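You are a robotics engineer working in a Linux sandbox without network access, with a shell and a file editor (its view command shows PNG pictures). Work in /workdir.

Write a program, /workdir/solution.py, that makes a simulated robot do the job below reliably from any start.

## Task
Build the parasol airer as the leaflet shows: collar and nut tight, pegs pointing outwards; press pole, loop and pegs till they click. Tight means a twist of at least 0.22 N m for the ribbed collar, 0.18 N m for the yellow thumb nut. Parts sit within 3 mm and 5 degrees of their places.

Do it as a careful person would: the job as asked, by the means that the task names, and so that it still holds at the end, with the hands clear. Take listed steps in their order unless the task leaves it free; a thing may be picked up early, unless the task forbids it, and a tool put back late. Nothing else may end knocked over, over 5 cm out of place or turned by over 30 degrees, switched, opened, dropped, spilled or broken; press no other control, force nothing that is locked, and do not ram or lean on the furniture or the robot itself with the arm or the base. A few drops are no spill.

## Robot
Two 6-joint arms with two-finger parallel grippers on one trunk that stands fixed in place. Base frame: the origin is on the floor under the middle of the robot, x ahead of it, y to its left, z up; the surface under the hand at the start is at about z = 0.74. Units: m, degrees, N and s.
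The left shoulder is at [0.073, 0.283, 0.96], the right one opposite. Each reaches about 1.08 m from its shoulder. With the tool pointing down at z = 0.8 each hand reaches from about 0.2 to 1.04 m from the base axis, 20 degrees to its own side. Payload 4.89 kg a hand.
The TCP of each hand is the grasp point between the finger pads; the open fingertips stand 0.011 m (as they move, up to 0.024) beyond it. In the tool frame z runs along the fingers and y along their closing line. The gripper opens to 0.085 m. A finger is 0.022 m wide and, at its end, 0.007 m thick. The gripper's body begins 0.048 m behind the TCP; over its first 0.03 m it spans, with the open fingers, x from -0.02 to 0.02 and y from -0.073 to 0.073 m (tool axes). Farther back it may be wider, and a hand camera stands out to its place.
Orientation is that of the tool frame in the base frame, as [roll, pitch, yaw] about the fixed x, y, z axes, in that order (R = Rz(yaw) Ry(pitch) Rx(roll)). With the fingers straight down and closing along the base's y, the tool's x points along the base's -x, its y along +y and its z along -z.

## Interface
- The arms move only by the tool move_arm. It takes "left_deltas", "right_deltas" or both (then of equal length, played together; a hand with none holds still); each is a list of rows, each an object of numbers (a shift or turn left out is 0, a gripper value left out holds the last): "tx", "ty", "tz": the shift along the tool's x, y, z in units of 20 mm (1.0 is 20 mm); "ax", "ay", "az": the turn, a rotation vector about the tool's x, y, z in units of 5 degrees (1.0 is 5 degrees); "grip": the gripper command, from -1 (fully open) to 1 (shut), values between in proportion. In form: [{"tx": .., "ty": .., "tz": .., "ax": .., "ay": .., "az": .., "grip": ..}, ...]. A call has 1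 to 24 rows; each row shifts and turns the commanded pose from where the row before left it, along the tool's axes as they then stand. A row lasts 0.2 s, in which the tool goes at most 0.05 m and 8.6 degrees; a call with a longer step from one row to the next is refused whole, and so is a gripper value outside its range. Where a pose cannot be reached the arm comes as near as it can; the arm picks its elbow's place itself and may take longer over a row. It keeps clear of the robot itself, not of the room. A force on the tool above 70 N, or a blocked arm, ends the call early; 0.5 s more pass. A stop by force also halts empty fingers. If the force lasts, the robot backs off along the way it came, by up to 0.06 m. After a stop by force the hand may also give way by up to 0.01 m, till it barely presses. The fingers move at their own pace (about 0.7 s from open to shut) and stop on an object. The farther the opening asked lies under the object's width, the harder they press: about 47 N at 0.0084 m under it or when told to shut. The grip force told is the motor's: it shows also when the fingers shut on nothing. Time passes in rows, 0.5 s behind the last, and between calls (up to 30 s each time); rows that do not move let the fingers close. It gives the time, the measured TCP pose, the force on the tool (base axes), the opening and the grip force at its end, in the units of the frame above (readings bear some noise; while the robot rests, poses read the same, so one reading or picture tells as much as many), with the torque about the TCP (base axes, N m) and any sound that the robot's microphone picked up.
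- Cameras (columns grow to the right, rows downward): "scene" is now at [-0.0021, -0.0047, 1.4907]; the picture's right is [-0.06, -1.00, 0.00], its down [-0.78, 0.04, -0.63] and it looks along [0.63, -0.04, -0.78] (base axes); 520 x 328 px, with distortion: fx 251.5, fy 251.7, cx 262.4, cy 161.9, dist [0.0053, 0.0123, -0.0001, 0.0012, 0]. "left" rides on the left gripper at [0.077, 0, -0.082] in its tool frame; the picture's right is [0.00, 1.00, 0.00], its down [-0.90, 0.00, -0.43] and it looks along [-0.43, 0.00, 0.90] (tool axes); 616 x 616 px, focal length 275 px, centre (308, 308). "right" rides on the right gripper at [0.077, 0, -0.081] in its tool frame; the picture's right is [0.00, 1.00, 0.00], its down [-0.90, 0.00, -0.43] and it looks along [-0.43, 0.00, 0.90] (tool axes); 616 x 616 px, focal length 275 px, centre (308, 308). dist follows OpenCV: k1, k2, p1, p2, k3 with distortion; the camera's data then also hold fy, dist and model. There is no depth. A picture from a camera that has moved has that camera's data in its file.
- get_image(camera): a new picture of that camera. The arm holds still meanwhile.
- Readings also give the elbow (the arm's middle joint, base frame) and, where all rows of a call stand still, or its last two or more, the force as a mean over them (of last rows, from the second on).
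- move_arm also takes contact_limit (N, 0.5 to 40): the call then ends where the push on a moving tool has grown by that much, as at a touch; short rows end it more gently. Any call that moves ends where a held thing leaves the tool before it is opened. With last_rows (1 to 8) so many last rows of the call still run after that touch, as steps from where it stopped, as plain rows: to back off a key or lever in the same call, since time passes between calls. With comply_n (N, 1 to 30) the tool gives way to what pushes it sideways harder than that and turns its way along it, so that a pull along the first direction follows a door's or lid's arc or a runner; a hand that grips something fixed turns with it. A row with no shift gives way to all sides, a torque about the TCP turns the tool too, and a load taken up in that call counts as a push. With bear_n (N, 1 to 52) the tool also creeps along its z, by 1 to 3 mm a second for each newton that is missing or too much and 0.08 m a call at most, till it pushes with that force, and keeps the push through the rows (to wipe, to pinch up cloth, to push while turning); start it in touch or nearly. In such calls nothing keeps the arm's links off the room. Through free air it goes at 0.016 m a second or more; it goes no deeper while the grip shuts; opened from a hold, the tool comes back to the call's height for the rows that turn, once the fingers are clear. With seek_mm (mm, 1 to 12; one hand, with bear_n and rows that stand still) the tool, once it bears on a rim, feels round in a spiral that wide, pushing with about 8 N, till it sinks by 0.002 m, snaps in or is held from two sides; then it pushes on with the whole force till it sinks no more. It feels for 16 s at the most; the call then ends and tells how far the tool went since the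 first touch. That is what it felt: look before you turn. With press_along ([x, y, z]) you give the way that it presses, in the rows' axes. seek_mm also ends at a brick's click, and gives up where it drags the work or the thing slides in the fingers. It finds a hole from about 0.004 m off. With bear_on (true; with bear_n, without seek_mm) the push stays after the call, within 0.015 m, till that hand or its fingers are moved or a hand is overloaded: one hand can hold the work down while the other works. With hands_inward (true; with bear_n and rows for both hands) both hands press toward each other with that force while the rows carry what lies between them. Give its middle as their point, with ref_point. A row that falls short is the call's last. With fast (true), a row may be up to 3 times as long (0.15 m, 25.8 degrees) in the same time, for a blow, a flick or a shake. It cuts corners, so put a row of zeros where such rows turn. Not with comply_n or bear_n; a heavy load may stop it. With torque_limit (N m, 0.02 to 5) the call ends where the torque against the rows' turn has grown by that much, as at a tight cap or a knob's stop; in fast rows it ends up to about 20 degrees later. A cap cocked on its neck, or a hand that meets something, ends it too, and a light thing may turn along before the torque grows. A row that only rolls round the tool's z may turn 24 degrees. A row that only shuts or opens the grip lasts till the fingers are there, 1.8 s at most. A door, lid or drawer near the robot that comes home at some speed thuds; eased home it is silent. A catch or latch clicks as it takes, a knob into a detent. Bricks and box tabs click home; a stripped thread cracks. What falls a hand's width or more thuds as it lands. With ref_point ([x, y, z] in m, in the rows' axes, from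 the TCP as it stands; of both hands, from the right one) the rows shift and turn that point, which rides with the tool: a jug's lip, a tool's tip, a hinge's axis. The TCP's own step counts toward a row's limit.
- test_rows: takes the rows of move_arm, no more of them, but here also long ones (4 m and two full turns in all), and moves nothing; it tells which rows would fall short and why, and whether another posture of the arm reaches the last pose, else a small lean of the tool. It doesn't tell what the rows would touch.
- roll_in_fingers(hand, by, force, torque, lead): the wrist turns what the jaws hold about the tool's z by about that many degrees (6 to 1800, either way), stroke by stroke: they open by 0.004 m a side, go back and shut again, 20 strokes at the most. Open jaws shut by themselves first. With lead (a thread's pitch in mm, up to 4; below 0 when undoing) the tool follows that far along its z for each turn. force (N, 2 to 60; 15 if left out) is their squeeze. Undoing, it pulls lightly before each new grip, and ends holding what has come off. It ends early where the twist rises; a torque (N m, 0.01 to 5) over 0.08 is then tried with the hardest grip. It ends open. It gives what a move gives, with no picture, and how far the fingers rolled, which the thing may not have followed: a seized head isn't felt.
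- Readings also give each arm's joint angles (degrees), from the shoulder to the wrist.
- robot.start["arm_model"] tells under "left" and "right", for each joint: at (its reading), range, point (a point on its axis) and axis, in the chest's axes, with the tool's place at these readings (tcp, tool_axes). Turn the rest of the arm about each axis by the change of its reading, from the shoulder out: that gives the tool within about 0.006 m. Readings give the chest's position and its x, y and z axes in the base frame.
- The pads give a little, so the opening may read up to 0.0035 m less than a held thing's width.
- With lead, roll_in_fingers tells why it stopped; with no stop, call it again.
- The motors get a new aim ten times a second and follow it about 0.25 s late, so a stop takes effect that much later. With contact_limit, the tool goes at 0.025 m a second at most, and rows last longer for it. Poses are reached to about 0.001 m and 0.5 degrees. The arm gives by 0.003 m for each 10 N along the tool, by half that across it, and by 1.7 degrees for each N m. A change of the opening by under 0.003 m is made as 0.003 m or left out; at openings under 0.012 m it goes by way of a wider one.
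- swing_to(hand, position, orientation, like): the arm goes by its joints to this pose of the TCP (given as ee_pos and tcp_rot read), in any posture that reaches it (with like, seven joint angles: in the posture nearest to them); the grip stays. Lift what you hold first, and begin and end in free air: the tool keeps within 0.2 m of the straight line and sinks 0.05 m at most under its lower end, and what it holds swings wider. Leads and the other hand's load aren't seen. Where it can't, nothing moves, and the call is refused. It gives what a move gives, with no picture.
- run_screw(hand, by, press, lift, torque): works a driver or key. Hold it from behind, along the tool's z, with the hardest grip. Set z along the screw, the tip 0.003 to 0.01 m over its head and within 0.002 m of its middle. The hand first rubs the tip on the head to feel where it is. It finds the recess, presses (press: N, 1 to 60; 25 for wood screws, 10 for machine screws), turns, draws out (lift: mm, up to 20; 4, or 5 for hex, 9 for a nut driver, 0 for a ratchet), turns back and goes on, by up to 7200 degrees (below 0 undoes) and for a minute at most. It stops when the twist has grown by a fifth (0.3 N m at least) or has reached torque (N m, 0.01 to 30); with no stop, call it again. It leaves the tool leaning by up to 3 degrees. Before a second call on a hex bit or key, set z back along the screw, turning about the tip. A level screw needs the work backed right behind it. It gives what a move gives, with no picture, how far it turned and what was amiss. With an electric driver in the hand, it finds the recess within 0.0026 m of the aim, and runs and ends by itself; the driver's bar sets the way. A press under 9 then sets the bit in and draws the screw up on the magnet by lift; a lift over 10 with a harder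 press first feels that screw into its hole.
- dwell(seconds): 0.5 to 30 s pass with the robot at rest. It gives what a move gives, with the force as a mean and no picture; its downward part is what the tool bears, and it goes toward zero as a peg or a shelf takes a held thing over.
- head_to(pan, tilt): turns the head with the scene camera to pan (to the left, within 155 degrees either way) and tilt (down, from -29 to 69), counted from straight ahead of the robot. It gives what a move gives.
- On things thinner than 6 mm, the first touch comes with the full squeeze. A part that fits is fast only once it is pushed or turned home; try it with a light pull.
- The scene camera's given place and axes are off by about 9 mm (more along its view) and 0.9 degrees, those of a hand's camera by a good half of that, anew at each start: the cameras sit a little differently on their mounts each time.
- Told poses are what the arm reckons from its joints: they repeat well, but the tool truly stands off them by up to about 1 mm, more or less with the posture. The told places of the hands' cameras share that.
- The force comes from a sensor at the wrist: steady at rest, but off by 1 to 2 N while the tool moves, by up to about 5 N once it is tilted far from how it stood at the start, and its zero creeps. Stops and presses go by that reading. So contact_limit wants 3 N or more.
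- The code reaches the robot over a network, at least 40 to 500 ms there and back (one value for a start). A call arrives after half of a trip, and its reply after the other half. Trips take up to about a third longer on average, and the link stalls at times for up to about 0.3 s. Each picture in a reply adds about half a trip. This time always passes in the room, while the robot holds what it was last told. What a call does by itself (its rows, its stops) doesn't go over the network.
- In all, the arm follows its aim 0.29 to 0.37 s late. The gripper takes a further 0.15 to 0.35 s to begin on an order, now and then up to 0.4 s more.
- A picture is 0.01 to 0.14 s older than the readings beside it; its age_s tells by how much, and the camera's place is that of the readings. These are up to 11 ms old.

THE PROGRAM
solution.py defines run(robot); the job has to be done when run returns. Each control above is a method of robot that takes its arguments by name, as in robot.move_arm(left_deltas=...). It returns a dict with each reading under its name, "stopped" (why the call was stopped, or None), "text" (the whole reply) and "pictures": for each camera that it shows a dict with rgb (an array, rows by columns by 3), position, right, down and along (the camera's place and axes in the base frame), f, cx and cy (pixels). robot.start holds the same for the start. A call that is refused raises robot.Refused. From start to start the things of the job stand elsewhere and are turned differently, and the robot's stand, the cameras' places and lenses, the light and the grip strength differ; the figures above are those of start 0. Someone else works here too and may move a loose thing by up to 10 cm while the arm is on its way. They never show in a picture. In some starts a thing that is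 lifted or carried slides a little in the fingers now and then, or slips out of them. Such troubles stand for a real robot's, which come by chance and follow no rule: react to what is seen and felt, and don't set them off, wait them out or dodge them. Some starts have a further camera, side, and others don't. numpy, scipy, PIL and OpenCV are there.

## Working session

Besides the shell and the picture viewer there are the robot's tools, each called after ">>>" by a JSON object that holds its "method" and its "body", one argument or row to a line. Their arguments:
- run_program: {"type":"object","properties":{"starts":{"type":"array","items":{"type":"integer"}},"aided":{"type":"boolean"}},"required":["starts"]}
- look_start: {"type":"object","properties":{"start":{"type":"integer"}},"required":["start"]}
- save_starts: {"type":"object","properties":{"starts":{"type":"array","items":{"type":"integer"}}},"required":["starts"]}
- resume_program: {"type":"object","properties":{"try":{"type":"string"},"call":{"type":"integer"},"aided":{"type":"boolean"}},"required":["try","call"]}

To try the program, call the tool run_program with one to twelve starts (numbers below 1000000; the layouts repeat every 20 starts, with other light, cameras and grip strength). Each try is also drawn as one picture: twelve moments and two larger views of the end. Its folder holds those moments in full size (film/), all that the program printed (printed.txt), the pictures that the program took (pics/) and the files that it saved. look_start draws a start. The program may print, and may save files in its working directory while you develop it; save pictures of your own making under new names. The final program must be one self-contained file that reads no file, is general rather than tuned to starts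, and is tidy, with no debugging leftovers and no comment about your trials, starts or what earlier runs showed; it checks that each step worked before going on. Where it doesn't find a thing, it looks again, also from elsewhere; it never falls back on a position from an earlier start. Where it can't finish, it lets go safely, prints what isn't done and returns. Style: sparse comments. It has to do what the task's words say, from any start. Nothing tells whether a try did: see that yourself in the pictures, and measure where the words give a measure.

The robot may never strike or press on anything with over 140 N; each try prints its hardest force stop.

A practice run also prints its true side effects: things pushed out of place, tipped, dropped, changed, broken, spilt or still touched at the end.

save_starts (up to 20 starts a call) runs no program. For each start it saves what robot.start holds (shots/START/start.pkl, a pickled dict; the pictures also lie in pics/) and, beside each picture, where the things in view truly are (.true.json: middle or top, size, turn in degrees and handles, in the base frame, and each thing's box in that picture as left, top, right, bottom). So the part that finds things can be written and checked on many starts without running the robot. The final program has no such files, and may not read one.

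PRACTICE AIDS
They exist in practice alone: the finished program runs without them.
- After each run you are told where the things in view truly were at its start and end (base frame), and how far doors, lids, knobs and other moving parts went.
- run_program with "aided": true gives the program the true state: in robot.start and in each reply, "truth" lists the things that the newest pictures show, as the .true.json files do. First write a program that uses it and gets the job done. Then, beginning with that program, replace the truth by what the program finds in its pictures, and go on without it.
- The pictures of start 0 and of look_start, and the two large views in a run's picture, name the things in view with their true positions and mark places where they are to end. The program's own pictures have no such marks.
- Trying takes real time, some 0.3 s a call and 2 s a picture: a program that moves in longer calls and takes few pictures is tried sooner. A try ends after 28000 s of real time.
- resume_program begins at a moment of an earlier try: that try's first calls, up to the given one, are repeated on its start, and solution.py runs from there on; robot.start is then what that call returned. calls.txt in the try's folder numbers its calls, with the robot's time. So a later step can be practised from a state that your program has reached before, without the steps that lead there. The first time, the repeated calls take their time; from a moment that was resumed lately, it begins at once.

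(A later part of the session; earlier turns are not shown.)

```bash
cd /workdir/dev; cat m6_move.py m7_survey.py m8_grasp.py
```

```text
from m5_find import *


# ---------------------------------------------------------------- moving the hands

class Trouble(Exception):
    """A step did not work out; it may be tried again."""


class Hand:
    def __init__(self, start, name):
        self.name, self.side = name, 1 if name == 'left' else -1
        self.arm = Kinematics(start['arm_model'][name], np.array(start['chest position']))
        self.offset, self.load = np.zeros(3), None
        self.read(start)
        self.aim = self.pose
        picture = start['pictures'][name]
        self.told = self.mount = inv(self.pose) @ frame(camera_axes(picture), picture['position'])

    def read(self, reply):
        R = Rotation.from_euler('xyz', reply[self.name + '_tcp_rot'], degrees=True).as_matrix()
        self.pose = frame(R, reply[self.name + '_ee_pos'] + self.offset)
        self.gap, self.squeeze = reply[self.name + '_finger_gap'], reply[self.name + '_grip_force']
        self.force, self.moment = np.array(reply[self.name + '_ft_force']), np.array(reply[self.name + '_moment'])

    def body(self, T=None, gap=None):
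        T = self.pose if T is None else T
        return [Thing('hand', T, gripper(self.gap if gap is None else gap)), Thing('hand', T, CAMERA_HOUSING)]

    def held(self, T=None):
        return [self.load.at((self.pose if T is None else T) @ self.load.pose)] if self.load else []

    def links(self, T):
        """Balls (x, y, z, radius) that cover the arm from the wrist to the shoulder."""
        q = self.arm.solve(T)
        chain = [apply(T, -0.16 * Z), q['w'], q['p5'], q['p4'], q['elbow'], self.arm.shoulder]
        return np.vstack([np.column_stack([np.linspace(a, b, n), np.full(n, r)]) for a, b, n, r in
                          zip(chain, chain[1:], (4, 4, 5, 12, 12), (0.048, 0.058, 0.06, 0.058, 0.07))])

    def reaches(self, T):
        if not self.arm.reaches(T):
            return False
        balls = self.links(T)[13:]
        tool = apply(T, np.outer([0, -0.06, -0.12], Z) + np.outer([0, 0, 0.03], X))
        return np.min(norm(balls[:, None, :3] - tool) - balls[:, None, 3]) > 0.085


class Room:
    """What a hand has to keep clear of."""
    FAR = 0.02
    BERTH = dict(leaflet=0.008, hand=0.004)

    def __init__(self, things, board, balls=np.zeros((0, 4))):
        self.board, self.balls = board, balls
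        parts = [lifted(apply(t.pose, t.shape.points), self.BERTH.get(t.kind, 0)) for t in things]
        self.points = np.float32(np.vstack(parts + [np.zeros((1, 4))]))
        self.tree = cKDTree(self.points[::5, :3])

    def floor(self, P):
        local = apply(inv(self.board.pose), P)
        over = self.board.shape.distance(local * [1, 1, 0]) < 0.012
        return np.min(local[:, 2] + np.where(over, 0, 9 * MM))

    def around(self, thing):
        """The points near a thing, in its own axes, and the berth that each wants."""
        back = np.float32(inv(thing.pose))
        low, high = thing.shape.hull.min(0) - self.FAR, thing.shape.hull.max(0) + self.FAR
        near = self.points[np.abs(self.points[:, :3] @ back[2, :3] + back[2, 3] - (low[2] + high[2]) / 2) < (high[2] - low[2]) / 2]
        P = apply(back, near[:, :3])
        inside = (P[:, 0] > low[0]) & (P[:, 0] < high[0]) & (P[:, 1] > low[1]) & (P[:, 1] < high[1])
        return P[inside], near[inside, 3]

    def gap_to(self, thing, floor=True):
        P, berth = self.around(thing)
        if thing.kind == 'hand':
            berth = berth + 3 * MM * (P[:, 2] < -0.03)
        least = np.min(thing.shape.distance(P) - berth, initial=self.FAR)
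        return min(least, self.floor(apply(thing.pose, thing.shape.hull))) if floor else least

    def clearance(self, hand, T, gap, load=None):
        if not hand.reaches(T):
            return -1
        balls = hand.links(T)
        least = min(np.min(self.tree.query(balls[:, :3], distance_upper_bound=0.12)[0] - balls[:, 3]),
                    np.min(balls[:, 2] - balls[:, 3]) - self.board.pose[2, 3]) - 0.008
        if len(self.balls):
            own = np.vstack([balls, lifted(apply(T, [(0, 0, -0.02), (0, 0, -0.07), (0.05, 0, -0.1), (0, 0, -0.12)]), 0.06)])
            least = min(least, np.min(norm(own[:, None, :3] - self.balls[:, :3]) - own[:, None, 3] - self.balls[:, 3]) - 0.015)
        for thing in hand.body(T, gap) + ([load.at(T @ load.pose)] if load else []):
            if least > -0.004:
                least = min(least, self.gap_to(thing))
        return least


def route(hand, room, start, goal, gap, load):
    """Waypoints of a free way from start to goal, as short and as low as may be; None if there is none."""
    ends = [room.clearance(hand, T, gap, load) for T in (start, goal)]

    def free(A, B):
        pose, length, degrees = hand.arm.between(A, B)
        s, span = 0, max(length + 0.15 * np.radians(degrees), 1e-6)
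        while s < 1:
            T = pose(s)
            need = min([0.008] + [max(e, -0.003) - 0.001 + 0.15 * norm(T[:3, 3] - E[:3, 3]) for e, E in zip(ends, (start, goal))])
            room_left = room.clearance(hand, T, gap, load)
            if room_left < need:
                return False
            s += max(room_left, 0.006) / span
        return True

    def raised(T, back, z):
        T = T @ shift(0, 0, -back)
        return shift(0, 0, max(0, z - T[2, 3])) @ T

    ways, random = [[]], np.random.default_rng(0)
    for z, back in itertools.product(min(start[2, 3], goal[2, 3]) + np.arange(0.03, 0.46, 0.035), (0, 0.05)):
        a, b = raised(start, back, z), raised(goal, back, z)
        ways += [[a], [b], [a, b]]
        for _ in range(3):
            middle = hand.arm.between(a, b)[0](random.uniform(0.2, 0.8))
            ways.append([a, shift(random.uniform([-0.2, -0.2, 0], [0.08, 0.2, 0.05])) @ middle, b])
        ways.append([a, pointing_down((a[:3, 3] + b[:3, 3]) / 2), b])
    known = {}

    def leg(A, B):
        key = A.tobytes() + B.tobytes()
        if key not in known:
            known[key] = free(A, B)
        return known[key]

    for way in sorted(([start, *way, goal] for way in ways),
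                      key=lambda w: sum(norm(b[:3, 3] - a[:3, 3]) + 0.02 for a, b in zip(w, w[1:]))):
        if all(leg(a, b) for a, b in zip(way, way[1:])):
            return way[1:]
    log('no route', ends, pr(start), pr(goal))
    return None


class Rig:
    """The robot's two hands and what they know of the table."""

    def __init__(self, robot):
        self.robot = robot
        self.left, self.right = self.hands = [Hand(robot.start, name) for name in ('left', 'right')]
        self.board, self.fixed, self.loose, self.built = None, [], [], []

    def other(self, hand):
        return self.right if hand is self.left else self.left

    def things(self, *without):
        return [t for t in self.fixed + self.built + self.loose if t not in without]

    def room(self, hand, *without, alone=False):
        other = self.other(hand)
        if alone:
            return Room(self.things(*without), self.board)
        return Room(self.things(*without) + other.body() + other.held(), self.board, other.links(other.pose))

    def call(self, control, **arguments):
        try:
            reply = getattr(self.robot, control)(**arguments)
        except self.robot.Refused as refusal:
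            raise Trouble(f'{control} was refused: {refusal}')
        for hand in self.hands:
            hand.read(reply)
        if 'left the tool' in (reply['stopped'] or ''):
            raise Trouble('the part slipped out of the fingers')
        return reply

    def play(self, tracks, gap=None, **options):
        """Runs the hands through lists of poses; returns the last reply."""
        count = max(map(len, tracks.values()))
        for k in range(0, count, 24):
            rows = {}
            for hand, poses in tracks.items():
                part = (poses + poses[-1:] * count)[k:min(k + 24, count)]
                rows[hand.name + '_deltas'], hand.aim = rows_along(hand.aim, part), part[-1]
                if gap is not None and k == 0:
                    rows[hand.name + '_deltas'][0]['grip'] = float(np.clip(1 - 2 * gap / OPEN, -1, 1))
            reply = self.call('move_arm', **rows, **options)
            if reply['stopped'] or 'bear_n' in options:
                for hand in tracks:
                    self.rest(hand)
                break
        return reply

    def rest(self, hand):
        """Makes the pose that a hand has its commanded one."""
        self.call('swing_to', hand=hand.name, position=(hand.pose[:3, 3] - hand.offset).tolist(),
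                  orientation=Rotation.from_matrix(hand.pose[:3, :3]).as_euler('xyz', degrees=True).tolist())
        hand.aim = hand.pose

    def track(self, hand, waypoints, step, degrees):
        poses, A = [], hand.aim if apart(hand.aim, hand.pose)[0] < 0.002 else hand.pose
        for B in waypoints:
            pose, length, spin = hand.arm.between(A, B)
            poses += [pose(s) for s in eased(max(length / step, spin / degrees))]
            A = B
        return poses

    def line(self, hand, *waypoints, step=0.02, gap=None, **options):
        return self.play({hand: self.track(hand, waypoints, step, 8)}, gap, **options)

    def grip(self, hand, gap):
        return self.play({hand: [hand.aim]}, gap)

    def travel(self, hand, goal, gap=None, then=(), room=None):
        """Takes a hand to a pose by a free way, and on through the poses in then."""
        way = route(hand, room or self.room(hand), hand.aim, goal, gap or hand.gap, hand.load)
        if way is None:
            raise Trouble(f'no free way for the {hand.name} hand')
        step, degrees = (0.045, 13) if hand.load else (0.07, 20)
        reply = self.play({hand: self.track(hand, [*way, *then], step, degrees)}, gap, fast=True)
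        if reply['stopped'] or apart(hand.pose, [goal, *then][-1])[0] > 0.004:
            raise Trouble(f'the {hand.name} hand did not arrive: {reply["stopped"]}')

    def snap(self, hand):
        picture = self.robot.get_image(camera=hand.name)['pictures'][hand.name]
        tool = frame(camera_axes(picture) @ hand.told[:3, :3].T, hand.pose[:3, 3])
        view = View(picture, tool @ hand.mount, hand.body()[:1] + self.other(hand).body())
        view.picture = picture
        if self.board:
            view.grey = grey_of(view, self.board)
        return view


def looking_at(hand, point, distance, yaw, slant):
    """The tool pose that puts the camera at a distance from a point, slant degrees off the vertical."""
    T = pointing_down((0, 0, 0), yaw, slant - 13.5)
    return shift(point + distance * apply(turn(Z, yaw) @ turn(Y, -slant), Z) - apply(T, hand.mount[:3, 3])) @ T
from m6_move import *


# ---------------------------------------------------------------- getting to know the table

LEVEL = 0.749
KIT = dict(peg=6, arm=6, dish=1, hub=1, disc=1, nut=1, gasket=1, collar=1, loop=1, pole=1)
ROUND_VIEWS = ((0, 3), (-75, 28), (-145, 26), (0, 30), (75, 28), (145, 26))


class Survey(Rig):
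    def survey(self):
        """Finds the board, corrects both hand cameras, and finds the parts."""
        picture = self.robot.start['pictures']['scene']
        rough = find_board(View(picture, frame(camera_axes(picture), picture['position'])), LEVEL)[1]
        views = {hand: [] for hand in self.hands}
        for yaw, slant in ROUND_VIEWS:
            goals = {h: looking_at(h, apply(rough, (-0.03, h.side * 0.23, 0)), 0.32, yaw, slant) for h in self.hands}
            self.play({h: self.track(h, [goals[h]], 0.09, 22) for h in self.hands}, fast=True)
            for hand in self.hands:
                views[hand].append(self.snap(hand))
        places = [self.correct(hand, views[hand], rough) for hand in self.hands]
        origin = self.left.arm.between(*places)[0](0.5)
        self.board = Thing('board', origin)
        for hand, place in zip(self.hands, places):
            hand.offset = origin[:3, 3] - place[:3, 3]
            hand.pose, hand.aim = shift(hand.offset) @ hand.pose, shift(hand.offset) @ hand.aim
            for view in views[hand]:
                view.pose = origin @ inv(place) @ view.pose
                view.grey = grey_of(view, self.board)
        self.built, self.fixed = [Thing('foot', origin)], [Thing('racks', origin)]
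        both = views[self.left] + views[self.right]
        self.fixed.append(find_leaflet(both, self.board, self.things()))
        for kind, count in KIT.items():
            side = dict(peg=1, arm=1, pole=0).get(kind, -1)
            low, high = origin[:3, 3] + [(-0.27, -0.47 if side < 0 else -0.13, -0.014), (0.2, 0.47 if side > 0 else 0.13, 0.1)]
            self.loose += find(views[self.left if side > 0 else self.right] if side else both, kind, count, low, high, self.things(), self.board)
        return views

    def correct(self, hand, views, rough):
        """Corrects a hand camera's mount from its views; returns where they put the board."""
        pads = Thing('pads', np.eye(4), pad_edges(hand.gap))
        mean = dict(views[0].picture, rgb=np.uint8(np.mean([v.rgb for v in views], 0)))
        mount = place_on_fingers(mean, hand.mount, pads)
        for view in views:
            view.pose = view.pose @ inv(hand.mount) @ mount
        foot = fit(views, Thing('foot', rough), slack((20, 20, 3), 0.01), searches=4)
        board = fit(views, Thing('board', foot.pose), slack((4, 4, 2), (0.01, 0.01, 3)), [foot], pivot=foot.middle, searches=3)
        change, move = calibrate(views, View(mean, mount), pads, [Thing(kind, board.pose) for kind in ('foot', 'racks', 'board')])
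        hand.mount = mount @ change
        return move @ board.pose
from m7_survey import *


# ---------------------------------------------------------------- ways to hold the parts

class Grasp:
    """The tool's pose in a part's axes, the part's width there, and what speaks against holding and fitting it so."""

    def __init__(self, pose, width, cost, fitting):
        self.pose, self.width, self.cost, self.fitting = pose, width, cost, fitting


def pinches(points, closing, width, ahead, tilts, depths, cost=0.0, fitting=None, spins=(0,)):
    """Grasps whose fingertips pass a point by a depth (mm), the approach tilted about the closing line."""
    grasps = []
    for point, tilt, depth, side, spin in itertools.product(points, tilts, depths, (1, -1), spins):
        z = rotvec(closing * np.radians(tilt)) @ ahead
        pose = axes(z, side * closing, np.array(point) * MM + z * (depth * MM - fingertip(width * MM)))
        extra = fitting(point, tilt, pose[:3, 0]) if fitting else None
        grasps.append(Grasp(turn(Z, spin) @ pose, width * MM, cost + 0.15 * depths.index(depth), extra))
    return grasps


def upright(point, tilt, camera):
    return 0 if abs(tilt) < 50 else None


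def knob_grasps(width, height, depths, step=15):
    spins = range(0, 180, step)
    return (pinches([(0, 0, height / 2)], Y, width, -Z, (0, 25, -25), depths, 0, lambda p, tilt, camera: None if tilt else 0, spins)
            + pinches([(0, 0, height / 2)], Y, width, -Z, (180,), depths, 0, None, spins)
            + pinches([(0, 0, height / 2)], Y, width, -Z, (90, -90), (6,), 0.5, None, spins[::2])
            + pinches([(width / 2 - 4, 0, height / 2)], Z, height, -X, (0,), (5,), 0.5, None, range(0, 360, 30)))


def arm_grasps():
    def fitting(point, tilt, camera):
        return None if abs(tilt) > 45 else abs(point[0] - 18) / 25 + abs(tilt) / 60 + 1.5 * (camera[0] > 0)
    points, tilts, depths = [(x, 0, 5.75) for x in range(14, 95, 8)], (0, 20, -20, 40, -40), (7, 4, 2)
    return (pinches(points, Y, 10, -Z, tilts + (180, 155, 205), depths, 0, fitting)
            + pinches(points, Z, 11.5, Y, tilts + (180, 160, 200, 140, 220), depths))


def peg_grasps():
    def fitting(point, tilt, camera):
        return None if abs(tilt) > 40 else abs(tilt) / 40 + 0.8 * (camera[0] > 0)
    legs, round_about = [(20, 0, z) for z in (-30, -40, -50)], (0, 20, -20, 40, -40, 180, 160, 200, 140, 220)
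    return (pinches([(3, 0, 6)], Y, 13.6, -Z, (0, 20, -20, 40, -40, 65, -65, 90, -90), (4.5, 3), 0, fitting)
            + pinches(legs, X, 12.6, Y, round_about + (90, 60, 120), (5, 1))
            + pinches([(20, 0, -45)], Y, 14.4, X, round_about, (5, 3), 0.3))


def loop_grasps():
    round_about = (0, 20, -20, 180, 160, 200)
    return (pinches([(0, 0, 29.5)], Y, 5.8, -Z, (0, 30, -30, 60, -60), (12, 8, 4), 0, lambda p, tilt, camera: None if tilt else 0)
            + pinches([(0, 0, 2)], X, 17.4, Y, round_about, (6, 3), spins=(0, 20, -20)))


def pole_grasps():
    def fitting(point, tilt, camera):
        return None if abs(tilt) > 56 else abs(point[2] - 100) / 40
    points = [(0, 0, z) for z in (60, 75, 90, 105)]
    return pinches(points, X, 16, -Z, (45, -45, 55, -55, 70, -70, 90, -90), (6, 3, 0), 0, fitting, (0, 60, 120))


GRASPS = dict(
    dish=pinches([(0, 69.4, 12)], Y, 3.6, -Z, (0,), (6, 3), 0, upright, range(0, 360, 15)),
    gasket=knob_grasps(57.4, 4.7, (4.5,)), collar=knob_grasps(58.5, 15.8, (5, 2)), hub=knob_grasps(57.4, 22.2, (3, 0), 10),
    disc=knob_grasps(57, 8.8, (3.4, 2)), nut=knob_grasps(28.6, 14, (4.5, 2)),
    pole=pole_grasps(), arm=arm_grasps(), peg=peg_grasps(), loop=loop_grasps())
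LONG_AXES = dict(arm=(X, (0, 0, 5.75 * MM), (0, 14, -14, 27, -27)), peg=(Z, (0.02, 0, 0), (0, 14, -14, 27, -27)))
BACK_OFF = 0.05


def awkwardness(hand, T):
    q = hand.arm.solve(T) if hand.arm.reaches(T) else None
    if q is None:
        return np.inf
    return (angle(T[:3, 2], -Z) / 50) ** 2 + 0.3 * (q['roll'] / 150) ** 4 + 0.3 * ((q['bend'] - 90) / 60) ** 4 + 0.5 * (q['pitch'] / 100) ** 4


class Hold:
    """A hand with a grasp on a part that is at a pose; its opening is known once it has been checked."""

    def __init__(self, hand, grasp, part, cost):
        self.hand, self.grasp, self.part, self.tool = hand, grasp, part, part @ grasp.pose
        self.cost, self.opening, self.checked = cost + grasp.cost + awkwardness(hand, self.tool), None, False

    def check(self, room, spares):
        """Finds the widest opening that leaves room about the fingers, and adds a cost for tightness."""
        if not self.checked:
            self.checked, best = True, np.inf
            for k, spare in enumerate(spares):
                gap = min(self.grasp.width + spare * MM, OPEN)
                least = room.clearance(self.hand, self.tool, self.grasp.width)
                for back in (0, 0.012, 0.03, BACK_OFF):
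                    if least > 0.7 * MM:
                        least = min(least, room.clearance(self.hand, self.tool @ shift(0, 0, -back), gap))
                cost = 0.3 * k + 0.3 * max(0, 3 - least / MM)
                if least > 0.7 * MM and cost < best:
                    self.opening, best = gap, cost
                if best <= 0.3 * (k + 1):
                    break
            self.cost += best
        return self.opening is not None


def best_holds(holds, room, spares, count, patience=250):
    good = []
    for hold in sorted((h for h in holds if h.cost < np.inf), key=lambda h: h.cost)[:patience]:
        if len(good) >= count and hold.cost > sorted(h.cost for h in good)[count - 1]:
            break
        if hold.check(room, spares):
            good.append(hold)
    return sorted(good, key=lambda h: h.cost)[:count]


def pick_holds(hand, thing):
    axis, point, rolls = LONG_AXES.get(thing.kind, (Z, (0, 0, 0), (0,)))
    centre, holds = thing.shape.points.mean(0), []
    far = 1.5 * max(0, -hand.side * thing.middle[1] - 0.05)
    for roll in rolls:
        part = thing.pose @ about(turn(axis, roll), point)
        holds += [Hold(hand, g, part, far + abs(roll) / 30 + 3 * norm(g.pose[:3, 3] - centre))
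                  for g in GRASPS[thing.kind] if part[2, :3] @ g.pose[:3, 2] < -0.45]
    return holds


def fit_holds(hand, grasps, goals):
    return [Hold(hand, g, goal, g.fitting) for g in grasps if g.fitting is not None for goal in goals]


def grips_agree(giving, taking, spare=0.016):
    """Whether a second hand can come to its grasp and the first can let go, without touching each other."""
    bodies = [Thing('hand', giving.pose, shape) for shape in (gripper(giving.width + spare), gripper(giving.width), CAMERA_HOUSING)]
    for back, shape in itertools.product((0, 0.025), (gripper(taking.width + spare), gripper(taking.width), CAMERA_HOUSING)):
        P = apply(taking.pose @ shift(0, 0, -back), shape.points[::3])
        if min(body.distance(P).min() for body in bodies) < 0.005:
            return False
    return True


def meetings(giver, giving, taker, taking, spots):
    """Poses of a part in the air for passing it from hand to hand, the easiest first."""
    across = (giving.pose[:3, 2] - taking.pose[:3, 2]) * taker.side
    middle = (giving.pose[:3, 3] + taking.pose[:3, 3]) / 2
    down = giving.pose[:3, 2] + taking.pose[:3, 2] + 1e-3 * giving.pose[:3, 0]
    found = []
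    for (cost, spot), yaw, spin in itertools.product(spots, (0, 25, -25, 50, -50), range(0, 360, 20)):
        part = shift(spot) @ turn(Z, yaw) @ turn(Y, spin) @ axes(-Z, Y) @ inv(axes(down, across, middle))
        if max(part[2, :3] @ g.pose[:3, 2] for g in (giving, taking)) < 0.1:
            found.append((cost + awkwardness(giver, part @ giving.pose) + awkwardness(taker, part @ taking.pose), part))
    return [part for cost, part in sorted(found, key=lambda pair: pair[0]) if cost < np.inf]
```

```bash
cd /workdir/dev; cat m9_handle.py mA_build.py e5.py x_dev.py mock.py mk.sh lg.sh show.py data.py t_find.py
```

```text
from m8_grasp import *


# ---------------------------------------------------------------- picking, passing and carrying

class Handling(Survey):
    def plan(self, things, goals):
        """The easiest way to bring one of the things to one of the goals: the holds in turn, one to a hand."""
        room, kind, picks = Room(self.things(), self.board), things[0].kind, []
        for thing in things:
            around = Room(self.things(thing), self.board)
            for hand in self.hands:
                picks.append((thing, around, pick_holds(hand, thing)))
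        fits = {hand: fit_holds(hand, GRASPS[kind], goals) for hand in self.hands}
        spare_in, spare_out = (16, 11, 7), (10, 6)

        by_grasp = {}
        for hold in fits[self.left] + fits[self.right]:
            by_grasp.setdefault((hold.hand, hold.grasp), []).append(hold)
        direct = [(p.cost + f.cost + 0.2 * apart(p.tool, f.tool)[1] / 180, thing, around, p, f) for thing, around, holds in picks
                  for p in holds for f in by_grasp.get((p.hand, p.grasp), ()) if p.cost + f.cost < np.inf]
        best = (np.inf, None, None)
        for cost, thing, around, p, f in sorted(direct, key=lambda way: way[0])[:1500]:
            if cost > best[0]:
                break
            if p.check(around, spare_in) and f.check(room, spare_out):
                best = min(best, (p.cost + f.cost + 0.2 * apart(p.tool, f.tool)[1] / 180, thing, [p, f]), key=lambda way: way[0])
        if best[0] < 4:
            return best[1:]

        pairs = []
        for thing, around, holds in picks:
            for p in best_holds(holds, around, spare_in, 12):
                pairs += [(p.cost + f.cost + 1.5, thing, around, p, f) for f in fits[self.other(p.hand)] if f.cost < np.inf]
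        agree = {}
        for cost, thing, around, p, f in sorted(pairs, key=lambda way: way[0])[:6000]:
            if cost > best[0]:
                break
            if (p.grasp, f.grasp) not in agree:
                agree[p.grasp, f.grasp] = angle(p.grasp.pose[:3, 2], f.grasp.pose[:3, 2]) > 65 and grips_agree(p.grasp, f.grasp)
            if agree[p.grasp, f.grasp] and f.check(room, spare_out) and p.cost + f.cost + 1.5 < best[0]:
                meeting = self.meeting(p, f, thing, around)
                if meeting:
                    best = (p.cost + f.cost + 1.5, thing, [p, *meeting, f])
        if best[1] is None:
            raise Trouble(f'no way to take the {kind}')
        return best[1:]

    def meeting(self, giving, taking, thing, room):
        spots = [(4 * z + abs(y - 0.22), apply(self.board.pose, (-0.06, y, z))) for y in (0.22, -0.22) for z in (0.1, 0.15, 0.2, 0.27)]
        for part in meetings(giving.hand, giving.grasp, taking.hand, taking.grasp, spots)[:40]:
            give, take = (Hold(h.hand, h.grasp, part, 0) for h in (giving, taking))
            a, b = give.hand.links(give.tool), take.hand.links(take.tool)
            if (np.min(norm(a[:, None, :3] - b[:, :3]) - a[:, None, 3] - b[:, 3]) > 0.04 and room.gap_to(thing.at(part)) > 0.015
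                    and all(room.clearance(h.hand, h.tool @ shift(0, 0, -back), h.grasp.width + 0.016) > 0.012
                            for h in (give, take) for back in (0, BACK_OFF))):
                give.opening, take.opening = (h.grasp.width + 0.016 for h in (give, take))
                return give, take
        return None

    def park(self, hand):
        goal = pointing_down(apply(self.board.pose, (-0.1, hand.side * 0.42, 0.27)))
        if apart(hand.aim, goal)[0] > 0.01:
            self.travel(hand, goal)

    def close_on(self, hold, thing):
        hand = hold.hand
        self.grip(hand, 0.056 if thing.kind == 'gasket' else 0)
        if abs(hand.gap - hold.grasp.width) > 0.005:
            raise Trouble(f'the fingers did not close on the {thing.kind}')
        hand.load = thing.at(inv(hold.grasp.pose))

    def pick(self, hold, thing):
        hand = hold.hand
        self.park(self.other(hand))
        self.travel(hand, hold.tool @ shift(0, 0, -BACK_OFF), hold.opening)
        view, others = self.snap(hand), self.things(thing)
        seen = judge([view], fit([view], thing, slack((1, 1, 0.3), 1.5), others), others)
        log('pre', thing.kind, pr(inv(thing.pose) @ seen.pose), '%.2f %.2f %.0f' % (seen.support, seen.tint, seen.seen))
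        draw(self, 'pre_' + thing.kind, view, [seen])
        contact = apply(hold.tool, fingertip(hold.grasp.width) * Z)
        T = shift(apply(seen.pose @ inv(thing.pose), contact) - contact) @ hold.tool
        self.line(hand, T, step=0.012)
        self.close_on(hold, thing)
        self.loose.remove(thing)
        self.line(hand, shift(0, 0, 0.03) @ hand.aim, step=0.012)

    def see_load(self, hand, views, others):
        held = hand.held()[0]
        pivot = apply(hand.pose, (fingertip(hand.gap) - 0.007) * Z)
        seen = fit(views, held, slack((2, 0.4, 1), (1.5, 4, 1.5), hand.pose), others, pivot=pivot)
        log('held', held.kind, pr(inv(hand.pose @ shift(apply(inv(hand.pose), pivot))) @ seen.pose @ inv(held.pose) @ hand.pose @ shift(apply(inv(hand.pose), pivot))), '%.2f %.0f' % (seen.support, seen.seen))
        hand.load = seen.at(inv(hand.pose) @ seen.pose)
        return seen

    def hand_over(self, give, take):
        giver, taker = give.hand, take.hand
        self.travel(giver, give.tool)
        views = [self.snap(giver)]
        seen = self.see_load(giver, views, [])
        self.travel(taker, seen.pose @ take.grasp.pose @ shift(0, 0, -0.04), take.opening)
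        views.append(self.snap(taker))
        again = fit(views[1:], seen, slack(1, 1.5))
        log('taker sees', pr(inv(seen.pose) @ again.pose), '%.2f' % again.support)
        draw(self, 'give', views[0], [seen]), draw(self, 'take', views[1], [again])
        self.line(taker, again.pose @ take.grasp.pose, step=0.012)
        self.close_on(take, seen)
        giver.load = None
        self.grip(giver, give.opening)
        self.line(giver, giver.aim @ shift(0, 0, -BACK_OFF))
        self.park(giver)

    def fetch(self, kind, goals):
        """Brings a loose part into the hand that is to fit it; returns the hold for that."""
        thing, holds = self.plan([t for t in self.loose if t.kind == kind], goals)
        log('plan', kind, rel(self, thing.pose), ' | '.join('%s %.2f o%.0f %s' % (h.hand.name, h.cost, h.opening * 1000, rel(self, h.tool)) for h in holds))
        self.pick(holds[0], thing)
        for give, take in zip(holds[1:-1:2], holds[2::2]):
            self.hand_over(give, take)
        return holds[-1]
from m9_handle import *


# ---------------------------------------------------------------- putting the airer together

def up(mm):
    return shift(0, 0, mm * MM)


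class Joint:
    """How a part goes onto its host (mm): seat and turn step on it, the height where they first meet, and what to look at."""

    def __init__(self, host, seat, step, lead, hover, mark, near):
        self.host, self.seat, self.step, self.lead, self.hover = host, seat, step, lead, hover
        self.mark, self.near = np.array(mark) * MM, near * MM


JOINTS = dict(
    dish=Joint('foot', up(17.5), 15, 30, 45, (0, 0, 47), 80),
    gasket=Joint('foot', up(21.3), 15, 26, 40, (0, 0, 47), 30),
    collar=Joint('foot', up(26), 15, 21, 35, (0, 0, 47), 30),
    pole=Joint('foot', up(17.5) @ turn(Z, 30), 60, 30, 44, (0, 0, 47), 23),
    hub=Joint('pole', up(136.3), 60, 24, 78, (0, 0, 165), 50),
    arm=Joint('hub', up(22.2) @ shift(0.01925, 0, 0), 60, 17, 28, (0, 0, 22), 40),
    disc=Joint('pole', up(170), 15, 35, 45, (0, 0, 185), 50),
    nut=Joint('pole', up(179), 15, 26, 36, (0, 0, 190), 30),
    loop=Joint('pole', up(195), 60, 10, 24, (0, 0, 195), 20),
    peg=Joint('arm', up(11.5) @ shift(0.108, 0, 0), 360, 9.5, 22, (108, 0, 12), 35))


def difference(a, b, basis, point):
    C = frame(basis[:3, :3], point)
    return pr(inv(C) @ b @ inv(a) @ C)


class Airer(Handling):
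    def fitted(self, kind):
        return [t for t in self.built if t.kind == kind]

    def places(self, kind):
        """The free places for a kind of part, each with its host."""
        joint = JOINTS[kind]
        places = [(host, host.pose @ turn(Z, spin) @ joint.seat) for host in self.fitted(joint.host) for spin in range(0, 360, joint.step)]
        return [(host, T) for host, T in places if all(norm(t.middle - t.at(T).middle) > 0.03 for t in self.fitted(kind))]

    def hover(self, hold, host):
        """Holds the part over its place and looks at both; returns the place as it is seen."""
        hand, joint = hold.hand, JOINTS[hold.hand.load.kind]
        self.travel(hand, up(joint.hover) @ hold.part @ inv(hand.load.pose))
        view, mark = self.snap(hand), apply(host.pose, joint.mark)
        held = self.see_load(hand, [view], self.things())
        spread = slack((1.5, 1.5, 0.3), (0.2, 0.2, 2.5 if joint.step == 60 else 0.1))
        seen = fit([view], host, spread, self.things(host) + [held], pivot=mark, near=joint.near)
        log('goal', difference(host.pose, seen.pose, self.board.pose, mark), '%.2f %.0f' % (seen.support, seen.seen))
        draw(self, 'hover_' + held.kind, view, [held, seen], box=(*view.project(hold.part[:3, 3] + (joint.hover + joint.lead) / 2 * MM * Z), 90))
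        return seen.pose @ inv(host.pose) @ hold.part

    def height(self, hand, goal):
        return (hand.held()[0].pose[2, 3] - goal[2, 3]) / MM

    def lower(self, hand, goal, limit=7, end=-5):
        """Lowers the part onto its place until it bears on something; returns how high it still is."""
        T, joint = goal @ inv(hand.load.pose), JOINTS[hand.load.kind]
        self.line(hand, up(joint.hover - 5) @ T, step=0.01)
        heights = [joint.hover - 5]
        while heights[-1] > end:
            heights.append(heights[-1] - (2 if heights[-1] < joint.lead + 3 else 4))
        self.play({hand: [up(z) @ T for z in heights[1:]]}, contact_limit=limit)
        log('lowered to %.1f' % self.height(hand, goal))
        return self.height(hand, goal)

    def seek(self, hand, goal, reach=2.5):
        self.play({hand: [hand.aim] * 2}, bear_n=10, seek_mm=reach, press_along=(-hand.aim[2, :3]).tolist())
        log('sought to %.1f' % self.height(hand, goal), v1((hand.held()[0].pose - goal)[:2, 3], 1000))
        return self.height(hand, goal)

    def press(self, hand, limit):
        """Pushes straight down, harder step by step, until there is a click; says whether there was."""
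        start, free = hand.aim, hand.force[2]
        for depth in range(3, 33, 3):
            if 'snap' in self.play({hand: [up(1.5 - depth) @ start, up(-depth) @ start]})['text']:
                return True
            if hand.force[2] - free > limit:
                break
        return False

    def screw(self, hand, pitch, twist):
        for _ in range(5):
            reply = self.call('roll_in_fingers', hand=hand.name, by=1500, lead=pitch, torque=0.07, force=20)
            self.rest(hand)
            if 'stopped' in reply['text']:
                break
        if hand.arm.solve(hand.pose)['roll'] < -100:
            self.line(hand, hand.aim @ turn(Z, -60))
        free = hand.moment[2]
        self.grip(hand, 0)
        for _ in range(20):
            self.play({hand: [hand.aim @ turn(Z, 3)]})
            log('twist %.2f' % (hand.moment[2] - free))
            if hand.moment[2] - free > twist:
                return

    def let_go(self, hold, pose):
        hand = hold.hand
        thing, hand.load = hand.load.at(pose), None
        self.grip(hand, hold.opening)
        self.built.append(thing)
        self.line(hand, hand.pose @ shift(0, 0, -BACK_OFF))
        view = self.snap(hand)
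        seen = fit([view], thing, slack(1, 1.5), self.things(thing))
        log('after', thing.kind, rel(self, seen.pose), '%.2f' % seen.support)
        draw(self, 'after_' + thing.kind, view, [seen])
        return seen
def put(s,kind,**kw):
    P=s.places(kind); hold=s.fetch(kind,[T for _,T in P]); host=[h for h,T in P if T is hold.part][0]
    goal=s.hover(hold,host); left=s.lower(hold.hand,goal,**kw)
    if left>JOINTS[kind].lead-6: left=s.seek(hold.hand,goal)
    return hold,goal,left
@guarded
def run(robot):
    s=restore(robot,'/workdir/runs/016_start9/ck_collar.pkl',Airer); R=s.right
    D=s.board.pose@inv(s.built[0].pose)
    for t in s.built: t.pose=D@t.pose
    hold,goal,left=put(s,'pole'); h=hold.hand
    assert s.press(h,50)
    s.let_go(hold,goal)
    checkpoint(s,'pole')
    hold,goal,left=put(s,'hub'); assert left<4
    s.let_go(hold,goal)
    checkpoint(s,'hub')
    for k in range(6):
        hold,goal,left=put(s,'arm'); assert left<4
        s.let_go(hold,goal)
        checkpoint(s,'arm%d'%k)
import pickle,os,time,traceback
np.set_printoptions(precision=2,suppress=True,linewidth=170)
cv2.setNumThreads(1)
LOG=[None]
def log(*a):
    if LOG[0] is None: LOG[0]=open('log.txt','a')
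    print(*a,file=LOG[0],flush=True)
def v1(v,k=1,n=1): return '('+' '.join('%.*f'%(n,x*k) for x in v)+')'
class Spy:
    """counts calls and logs replies"""
    def __init__(s,robot,n=0): s.r=robot; s.start=robot.start; s.Refused=robot.Refused; s.n=n; s.job=None; s.last=robot.start
    def __getattr__(s,name):
        def f(**kw):
            try: r=getattr(s.r,name)(**kw)
            except s.Refused as e:
                log('REFUSED',name,e); raise
            s.n+=1
            if name not in('get_image','test_rows'):
                s.last=r
                o=' '.join('%s=%s'%(k,np.round(v,3) if not isinstance(v,(str,bool)) else v) for k,v in kw.items() if not k.endswith('_deltas') and k not in('hand','fast')); hs=[k[:-7] for k in kw if k.endswith('_deltas')] or [kw.get('hand')]
                out=''
                for h in hs:
                    if h and s.job:
                        H=getattr(s.job,h); T=frame(Rotation.from_euler('xyz',r[h+'_tcp_rot'],degrees=True).as_matrix(),r[h+'_ee_pos']+H.offset)
                        O=s.job.board.pose[:3,3] if s.job.board else 0
                        out+=' %s p%s e%s %.1f F%s M%s g%.1f/%.0f'%(h[0].upper(),v1(T[:3,3]-O,1000),v1((T-H.aim)[:3,3],1000),apart(T,H.aim)[1],v1(r[h+'_ft_force'],1,0),v1(r[h+'_moment'],1,2),r[h+'_finger_gap']*1000,r[h+'_grip_force'])
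                        if name=='move_arm' and not r['stopped'] and 'bear_n' not in kw and apart(T,H.aim)[0]>.003 and hasattr(s.r,'test_rows'):
                            out+=' J%s TEST %s'%(r[h+'_joint angles'],s.r.test_rows(**{h+'_deltas':rows_along(T,[H.aim])})['text'][:300]); s.n+=1
                extra=[l.replace('the force on the tool changed by as much as was asked; the commanded pose now lies on the row\'s line, as far along as the tool got','TOUCH').replace('stopped in ','') for l in r['text'].split('\n') if l.strip() and not l.startswith(('t:','left_','right_','chest','head pan')) and 'joints allow' not in l]
                log('#%d t%.0f %s %s%s %s'%(s.n,r['t'],name if name!='move_arm' else 'n%d'%len(kw[hs[0]+'_deltas']),o,out,' | '.join(extra)))
            return r
        return f
def pr(T): return '%s %s'%(v1(T[:3,3],1000),v1(Rotation.from_matrix(T[:3,:3]).as_euler('xyz',degrees=True)))
def rel(job,T): return pr(inv(job.board.pose)@T)
class Pick(pickle.Pickler):
    def persistent_id(s,o):
        if type(o).__name__=='Shape':
            for k,v in SHAPES.items():
                if v is o: return ('S',k)
            for k,v in GRIPPERS.items():
                if v is o: return ('G',k)
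            if o is CAMERA_HOUSING: return ('C',0)
        if isinstance(o,Spy): return ('R',0)
        if isinstance(o,type) and o.__name__ in globals() and globals()[o.__name__] is o and o.__name__[0].isupper() and o.__name__ not in('Rotation',): return ('T',o.__name__)
    def reducer_override(s,o):
        if type(o).__name__=='View': o.maps={}
        return NotImplemented
class Unpick(pickle.Unpickler):
    def persistent_load(s,p): return dict(S=lambda k:SHAPES[k],G=lambda k:gripper(k*MM),C=lambda k:CAMERA_HOUSING,R=lambda k:None,T=lambda k:globals().get(k,Survey))[p[0]](p[1])
def checkpoint(job,name):
    with open('ck_%s.pkl'%name,'wb') as f: Pick(f).dump((job,job.robot.n))
    log('== checkpoint',name,'call',job.robot.n)
def restore(robot,path,cls=None):
    job,n=Unpick(open(path,'rb')).load()
    if cls: job.__class__=cls
    job.robot=Spy(robot,n); job.robot.job=job
    for h in job.hands:
        p=h.pose; h.read(robot.start)
        if apart(p,h.pose)[0]>.001: log('restored',h.name,(h.pose-p)[:3,3]*1000)
    return job
def fresh(robot,cls):
    spy=Spy(robot); job=cls(spy); spy.job=job; return job
def keep(name,obj):
    with open(name+'.pkl','wb') as f: Pick(f).dump(obj)
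def fetch(path): return Unpick(open(path,'rb')).load()
def overlay(view,things,size=440,pad=12,blockers=(),box=None):
    pts=[]
    for t in things:
        eye=apply(inv(t.pose),view.eye); P,_,_=t.shape.contour(eye); P=apply(t.pose,P[~t.shape.hides(P,eye)])
        P=P[view.shows(P,[b for b in [*things,*blockers] if b is not t])]; pts.append(view.project(P))
    A=np.vstack(pts+[np.zeros((0,2))])
    if box is None and not len(A): box=(308,308,308)
    if box is None: c=(A.min(0)+A.max(0))/2; r=(A.max(0)-A.min(0)).max()/2+pad
    else: c,r=np.array(box[:2]),box[2]
    k=size/(2*r)
    im=cv2.warpAffine(view.rgb,np.array([[k,0,size/2-k*c[0]],[0,k,size/2-k*c[1]]]),(size,size),flags=cv2.INTER_CUBIC)
    for i,uv in enumerate(pts):
        for p in (uv-c)*k+size/2: cv2.circle(im,(int(round(p[0])),int(round(p[1]))),1 if k>2.0 else 0,[(0,220,0),(255,0,0),(0,0,255),(200,0,200),(0,160,160),(255,128,0)][i%6],-1)
    return np.ascontiguousarray(im[::-1,::-1])
def draw(job,name,view,things,**kw):
    im=overlay(view,things,**kw); name='%03d_%s'%(job.robot.n,name)
    cv2.putText(im,name,(3,14),0,.5,(255,255,0),2); cv2.putText(im,name,(3,14),0,.5,(0,0,0),1)
    cv2.imwrite('o_%s.jpg'%name,im[...,::-1])
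def guarded(f):
    def run(robot):
        try: f(robot)
        except Exception as e:
            log(traceback.format_exc()[-900:]); print('EXC',repr(e)[:100])
    return run
"""python3 mock.py CHECKPOINT : runs ../solution.py against a kinematic stand-in (fits return their prior)"""
import os,sys; os.environ['OMP_NUM_THREADS']='1'; os.environ['OPENBLAS_NUM_THREADS']='1'
G={'__name__':'sol'}; exec(compile(open('/workdir/solution.py').read(),'solution.py','exec'),G); globals().update({k:v for k,v in G.items() if k!='__name__'})
class Mock:
    class Refused(Exception): pass
    def __init__(s,job):
        s.job=job; s.T={h.name:shift(-h.offset)@h.pose for h in job.hands}; s.gap={h.name:h.gap for h in job.hands}; s.t=0; s.start=s.reply(); s.rows=0
    def reply(s,text=''):
        r=dict(t=s.t,stopped=None,text=text)
        for h,T in s.T.items(): r.update({h+'_ee_pos':list(T[:3,3]),h+'_tcp_rot':list(Rotation.from_matrix(T[:3,:3]).as_euler('xyz',degrees=True)),h+'_finger_gap':s.gap[h],h+'_grip_force':30,h+'_ft_force':[0,0,0],h+"_moment":[0,0,0],h+"_joint angles":[0]*7})
        return r
    def move_arm(s,**kw):
        text=''
        for h in s.T:
            rows=kw.get(h+'_deltas',[]); assert len(rows)<=24; k=3 if kw.get('fast') else 1
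            if 'contact_limit' in kw and len(rows)>3: rows=rows[:-1]
            for r in rows:
                d=np.array([r.get(k,0) for k in('tx','ty','tz')])*.02; a=np.array([r.get(k,0) for k in('ax','ay','az')])*5
                assert norm(d)<=.05*k and (norm(a)<=8.6*k or (norm(a[:2])<1e-6 and abs(a[2])<=24)),(d,a)
                s.T[h]=s.T[h]@frame(rotvec(np.radians(a)),d); s.t+=.2
                if 'grip' in r: s.gap[h]=(1-r['grip'])/2*.085
        s.t+=.8
        text='heard: snap'
        r=s.reply(text)
        if 'contact_limit' in kw and len(kw.get('left_deltas',kw.get('right_deltas')))>3: r['stopped']='touch'
        return r
    def roll_in_fingers(s,**kw): return s.reply('stopped')
    def dwell(s,**kw): return s.reply()
    def swing_to(s,**kw): return s.reply()
    def get_image(s,camera):
        H=getattr(s.job,camera); C=s.T[camera]@H.told
        return dict(pictures={camera:dict(rgb=np.full((616,616,3),128,np.uint8),f=274.8,cx=308,cy=308,position=C[:3,3],right=C[:3,0],down=C[:3,1],along=C[:3,2])})
def nofit(views,thing,*a,**k):
    t=thing.at(thing.pose); t.support,t.seen=.6,200; return t
def nojudge(views,t,b): t.tint,t.merit=.8,.55; return t
def install(job=None):
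    G['fit']=nofit; G['judge']=nojudge; G['draw']=lambda *a,**k:None; G['checkpoint']=lambda *a:None
    real=G['Handling'].close_on
    def close_on(self,hold,thing,*a):
        g=self.grip
        self.grip=lambda hand,gap,**k:g(hand,hold.grasp.width)
        try: return real(self,hold,thing,*a)
        finally: del self.grip
    G['Handling'].close_on=close_on
if __name__=='__main__':
    os.chdir('/tmp'); open('log.txt','w').close(); install()
    def restore(robot,path,cls=None):
        job,n=Unpick(open(path,'rb')).load(); job.__class__=cls; job.robot=Spy(Mock(job),n); job.robot.job=job; return job
    G['restore']=restore
    t=time.time(); G['run'](None); print('mock ok %.0fs'%(time.time()-t))
#!/bin/bash
# usage: mk.sh extra1.py extra2.py ...  -> solution.py from all m*.py modules plus the extras
cd /workdir/dev
for f in m[1-9]_*.py mA_*.py mB_*.py "$@"; do [ -f $f ] && grep -v -E '^from (m[0-9A-Z]|x_)[a-z_0-9]* import' $f; done > ../solution.py
python3 -m py_compile ../solution.py
#!/bin/bash
# lg.sh RUN : log without plain free moves
cat /workdir/runs/$1*/log.txt | grep -v -E '^#[0-9]+ t[0-9]+ n[0-9]+  [LR] .* F\(-?[0-3] -?[0-3] -?[0-3]\) M\([^)]*\) g[0-9./]+ $' | grep -v -E 'swing_to|^pre |^== ' | sed -E 's/ J\[.*reach//; s/^(plan [a-z]+) .*/\1/' | cut -c1-${2:-330}
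#!/usr/bin/env python3
# show.py RUN [glob ...] : montage of the overlay pictures of a run
import sys,glob; from mont import mont; from PIL import Image
d=glob.glob('/workdir/runs/%s*'%sys.argv[1])[0]; F=sorted(sum([glob.glob(d+'/o_*%s*.jpg'%g) for g in (sys.argv[2:] or [''])],[]))[-20:]
n=len(F); cols=4 if n>6 else 3 if n>4 else max(n,1) if n<4 else 4
mont([Image.open(f) for f in F],cols if n<=12 else 5,scale=1 if n<=8 else .8 if n<=12 else .7); print(n)
import os; os.environ['OMP_NUM_THREADS']='1'; os.environ['OPENBLAS_NUM_THREADS']='1'
import pickle,glob,sys,time
from m4_see import *
from mont import mont
np.set_printoptions(precision=2,suppress=True,linewidth=170)
def load(s):
    return pickle.load(open(sorted(glob.glob('/workdir/runs/00[789]_start%d/shots.pkl'%s))[0],'rb'))
def start(s): return pickle.load(open('/workdir/shots/%d/start.pkl'%s,'rb'))
def toolT(S,h): return frame(Rotation.from_euler('xyz',S[h+'_tcp_rot'],degrees=True).as_matrix(),S[h+'_ee_pos'])
def survey(s,recal=False,verbose=False):
    P=load(s); S=start(s); V={}; cache='/workdir/dev/cal_%d.pkl'%s
    cal=pickle.load(open(cache,'rb')) if os.path.exists(cache) and not recal else {}
    O=P[0]['origin']
    for h in ('left','right'):
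        pic=S['pictures'][h]; told=inv(toolT(S,h))@frame(camera_axes(pic),pic['position'])
        Q=[p for p in P if p['cam']==h]
        tools=[frame(camera_axes(p['pic'])@told[:3,:3].T,p[h][:3,3]) for p in Q]
        mk=lambda M:[View(p['pic'],T@M,[Thing('gripper',p[k],gripper(p['gaps'][k])) for k in ('left','right')]) for p,T in zip(Q,tools)]
        if h not in cal:
            mean=dict(pic,rgb=np.uint8(np.mean([p['pic']['rgb'] for p in Q],0))); pads=Thing('pads',np.eye(4),pad_edges(np.mean([p['gaps'][h] for p in Q])))
            M=place_on_fingers(mean,told,pads); own=View(mean,M)
            change,move=calibrate(mk(M),own,pads,[Thing(k,shift(O)) for k in ('foot','racks','board')])
            M=M@change; sup=fit([own],pads,slack(.001,.001),searches=0).support
            cal[h]=(M,move,sup,inv(told)@M)
        V[h]=mk(cal[h][0])
        for v in V[h]: v.pose=inv(cal[h][1])@v.pose; v.grey=grey_of(v,Thing('board',shift(O)))
    pickle.dump(cal,open(cache,'wb'))
    truth={}
    for p in P:
        for t in p['truth'] or []: truth[(t['name'],tuple(np.round(t['centre'],3)))]=t
    return V,P[0]['origin'],list(truth.values()),cal
def overlay(view,things,size=440,pad=8,blockers=(),box=None,cols=None):
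    pts=[]
    for t in things:
        eye=apply(inv(t.pose),view.eye); P,_,_=t.shape.contour(eye); P=apply(t.pose,P[~t.shape.hides(P,eye)])
        P=P[view.shows(P,blockers)]; pts.append(view.project(P))
    A=np.vstack(pts)
    if box is None:
        if not len(A): return np.zeros((size,size,3),np.uint8)
        c=(A.min(0)+A.max(0))/2; r=(A.max(0)-A.min(0)).max()/2+pad
    else: c,r=np.array(box[:2]),box[2]
    k=size/(2*r)
    im=cv2.warpAffine(view.rgb,np.array([[k,0,size/2-k*c[0]],[0,k,size/2-k*c[1]]]),(size,size),flags=cv2.INTER_CUBIC)
    for i,uv in enumerate(pts):
        for p in (uv-c)*k+size/2: cv2.circle(im,(int(round(p[0])),int(round(p[1]))),1 if k>2.5 else 0,(cols or [(0,200,0),(255,0,0),(0,0,255),(200,0,200),(0,160,160),(0,0,0)])[i%len(cols or [0]*6)],-1)
    return np.ascontiguousarray(im[::-1,::-1])
from data import *
from m5_find import *
NAMES={'airer arm':'arm','clip-on peg':'peg','drip dish':'dish','dish gasket':'gasket','slotted hub':'hub','clamp disc':'disc','ribbed collar':'collar','six-sided pole':'pole'}
def check(t,truth):
    c=[x for x in truth if NAMES.get(x['name'])==t.kind]
    if not c: return ''
    x=min(c,key=lambda x:norm(np.array(x['centre'])-t.middle)); d=norm(np.array(x['centre'])-t.middle)*1000
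    return 'd%.0f tilt %.0f/%d'%(d,angle(t.pose[:3,2],Z),x['tilt']) if d<15 else 'tilt %.0f'%angle(t.pose[:3,2],Z)
if __name__=='__main__':
  ims=[]
  for s in map(int,sys.argv[2:]):
    V,O,truth,cal=survey(s); board=Thing('board',shift(O)); known=[Thing('foot',shift(O)),Thing('racks',shift(O))]; F=[]
    for kind in sys.argv[1].split(','):
        h='left' if kind in('peg','arm') else 'right'; sg=1 if h=='left' else -1
        lo,hi=(O+[-.27,0,-.014],O+[.2,.46,.1]) if h=='left' else (O+[-.27,-.46,-.014],O+[.2,.12,.06])
        t=time.time(); f=find(V[h],kind,6 if h=='left' else 1,lo,hi,known+F,board); F+=f
        print(s,kind,'%.1fs'%(time.time()-t),len(f),' | '.join('%.2f %.2f %s'%(t.merit,t.tint,check(t,truth)) for t in f))
    ims.append(overlay(V[h][0],F,size=900,box=(307,250,175)))
  mont(ims,2)
```

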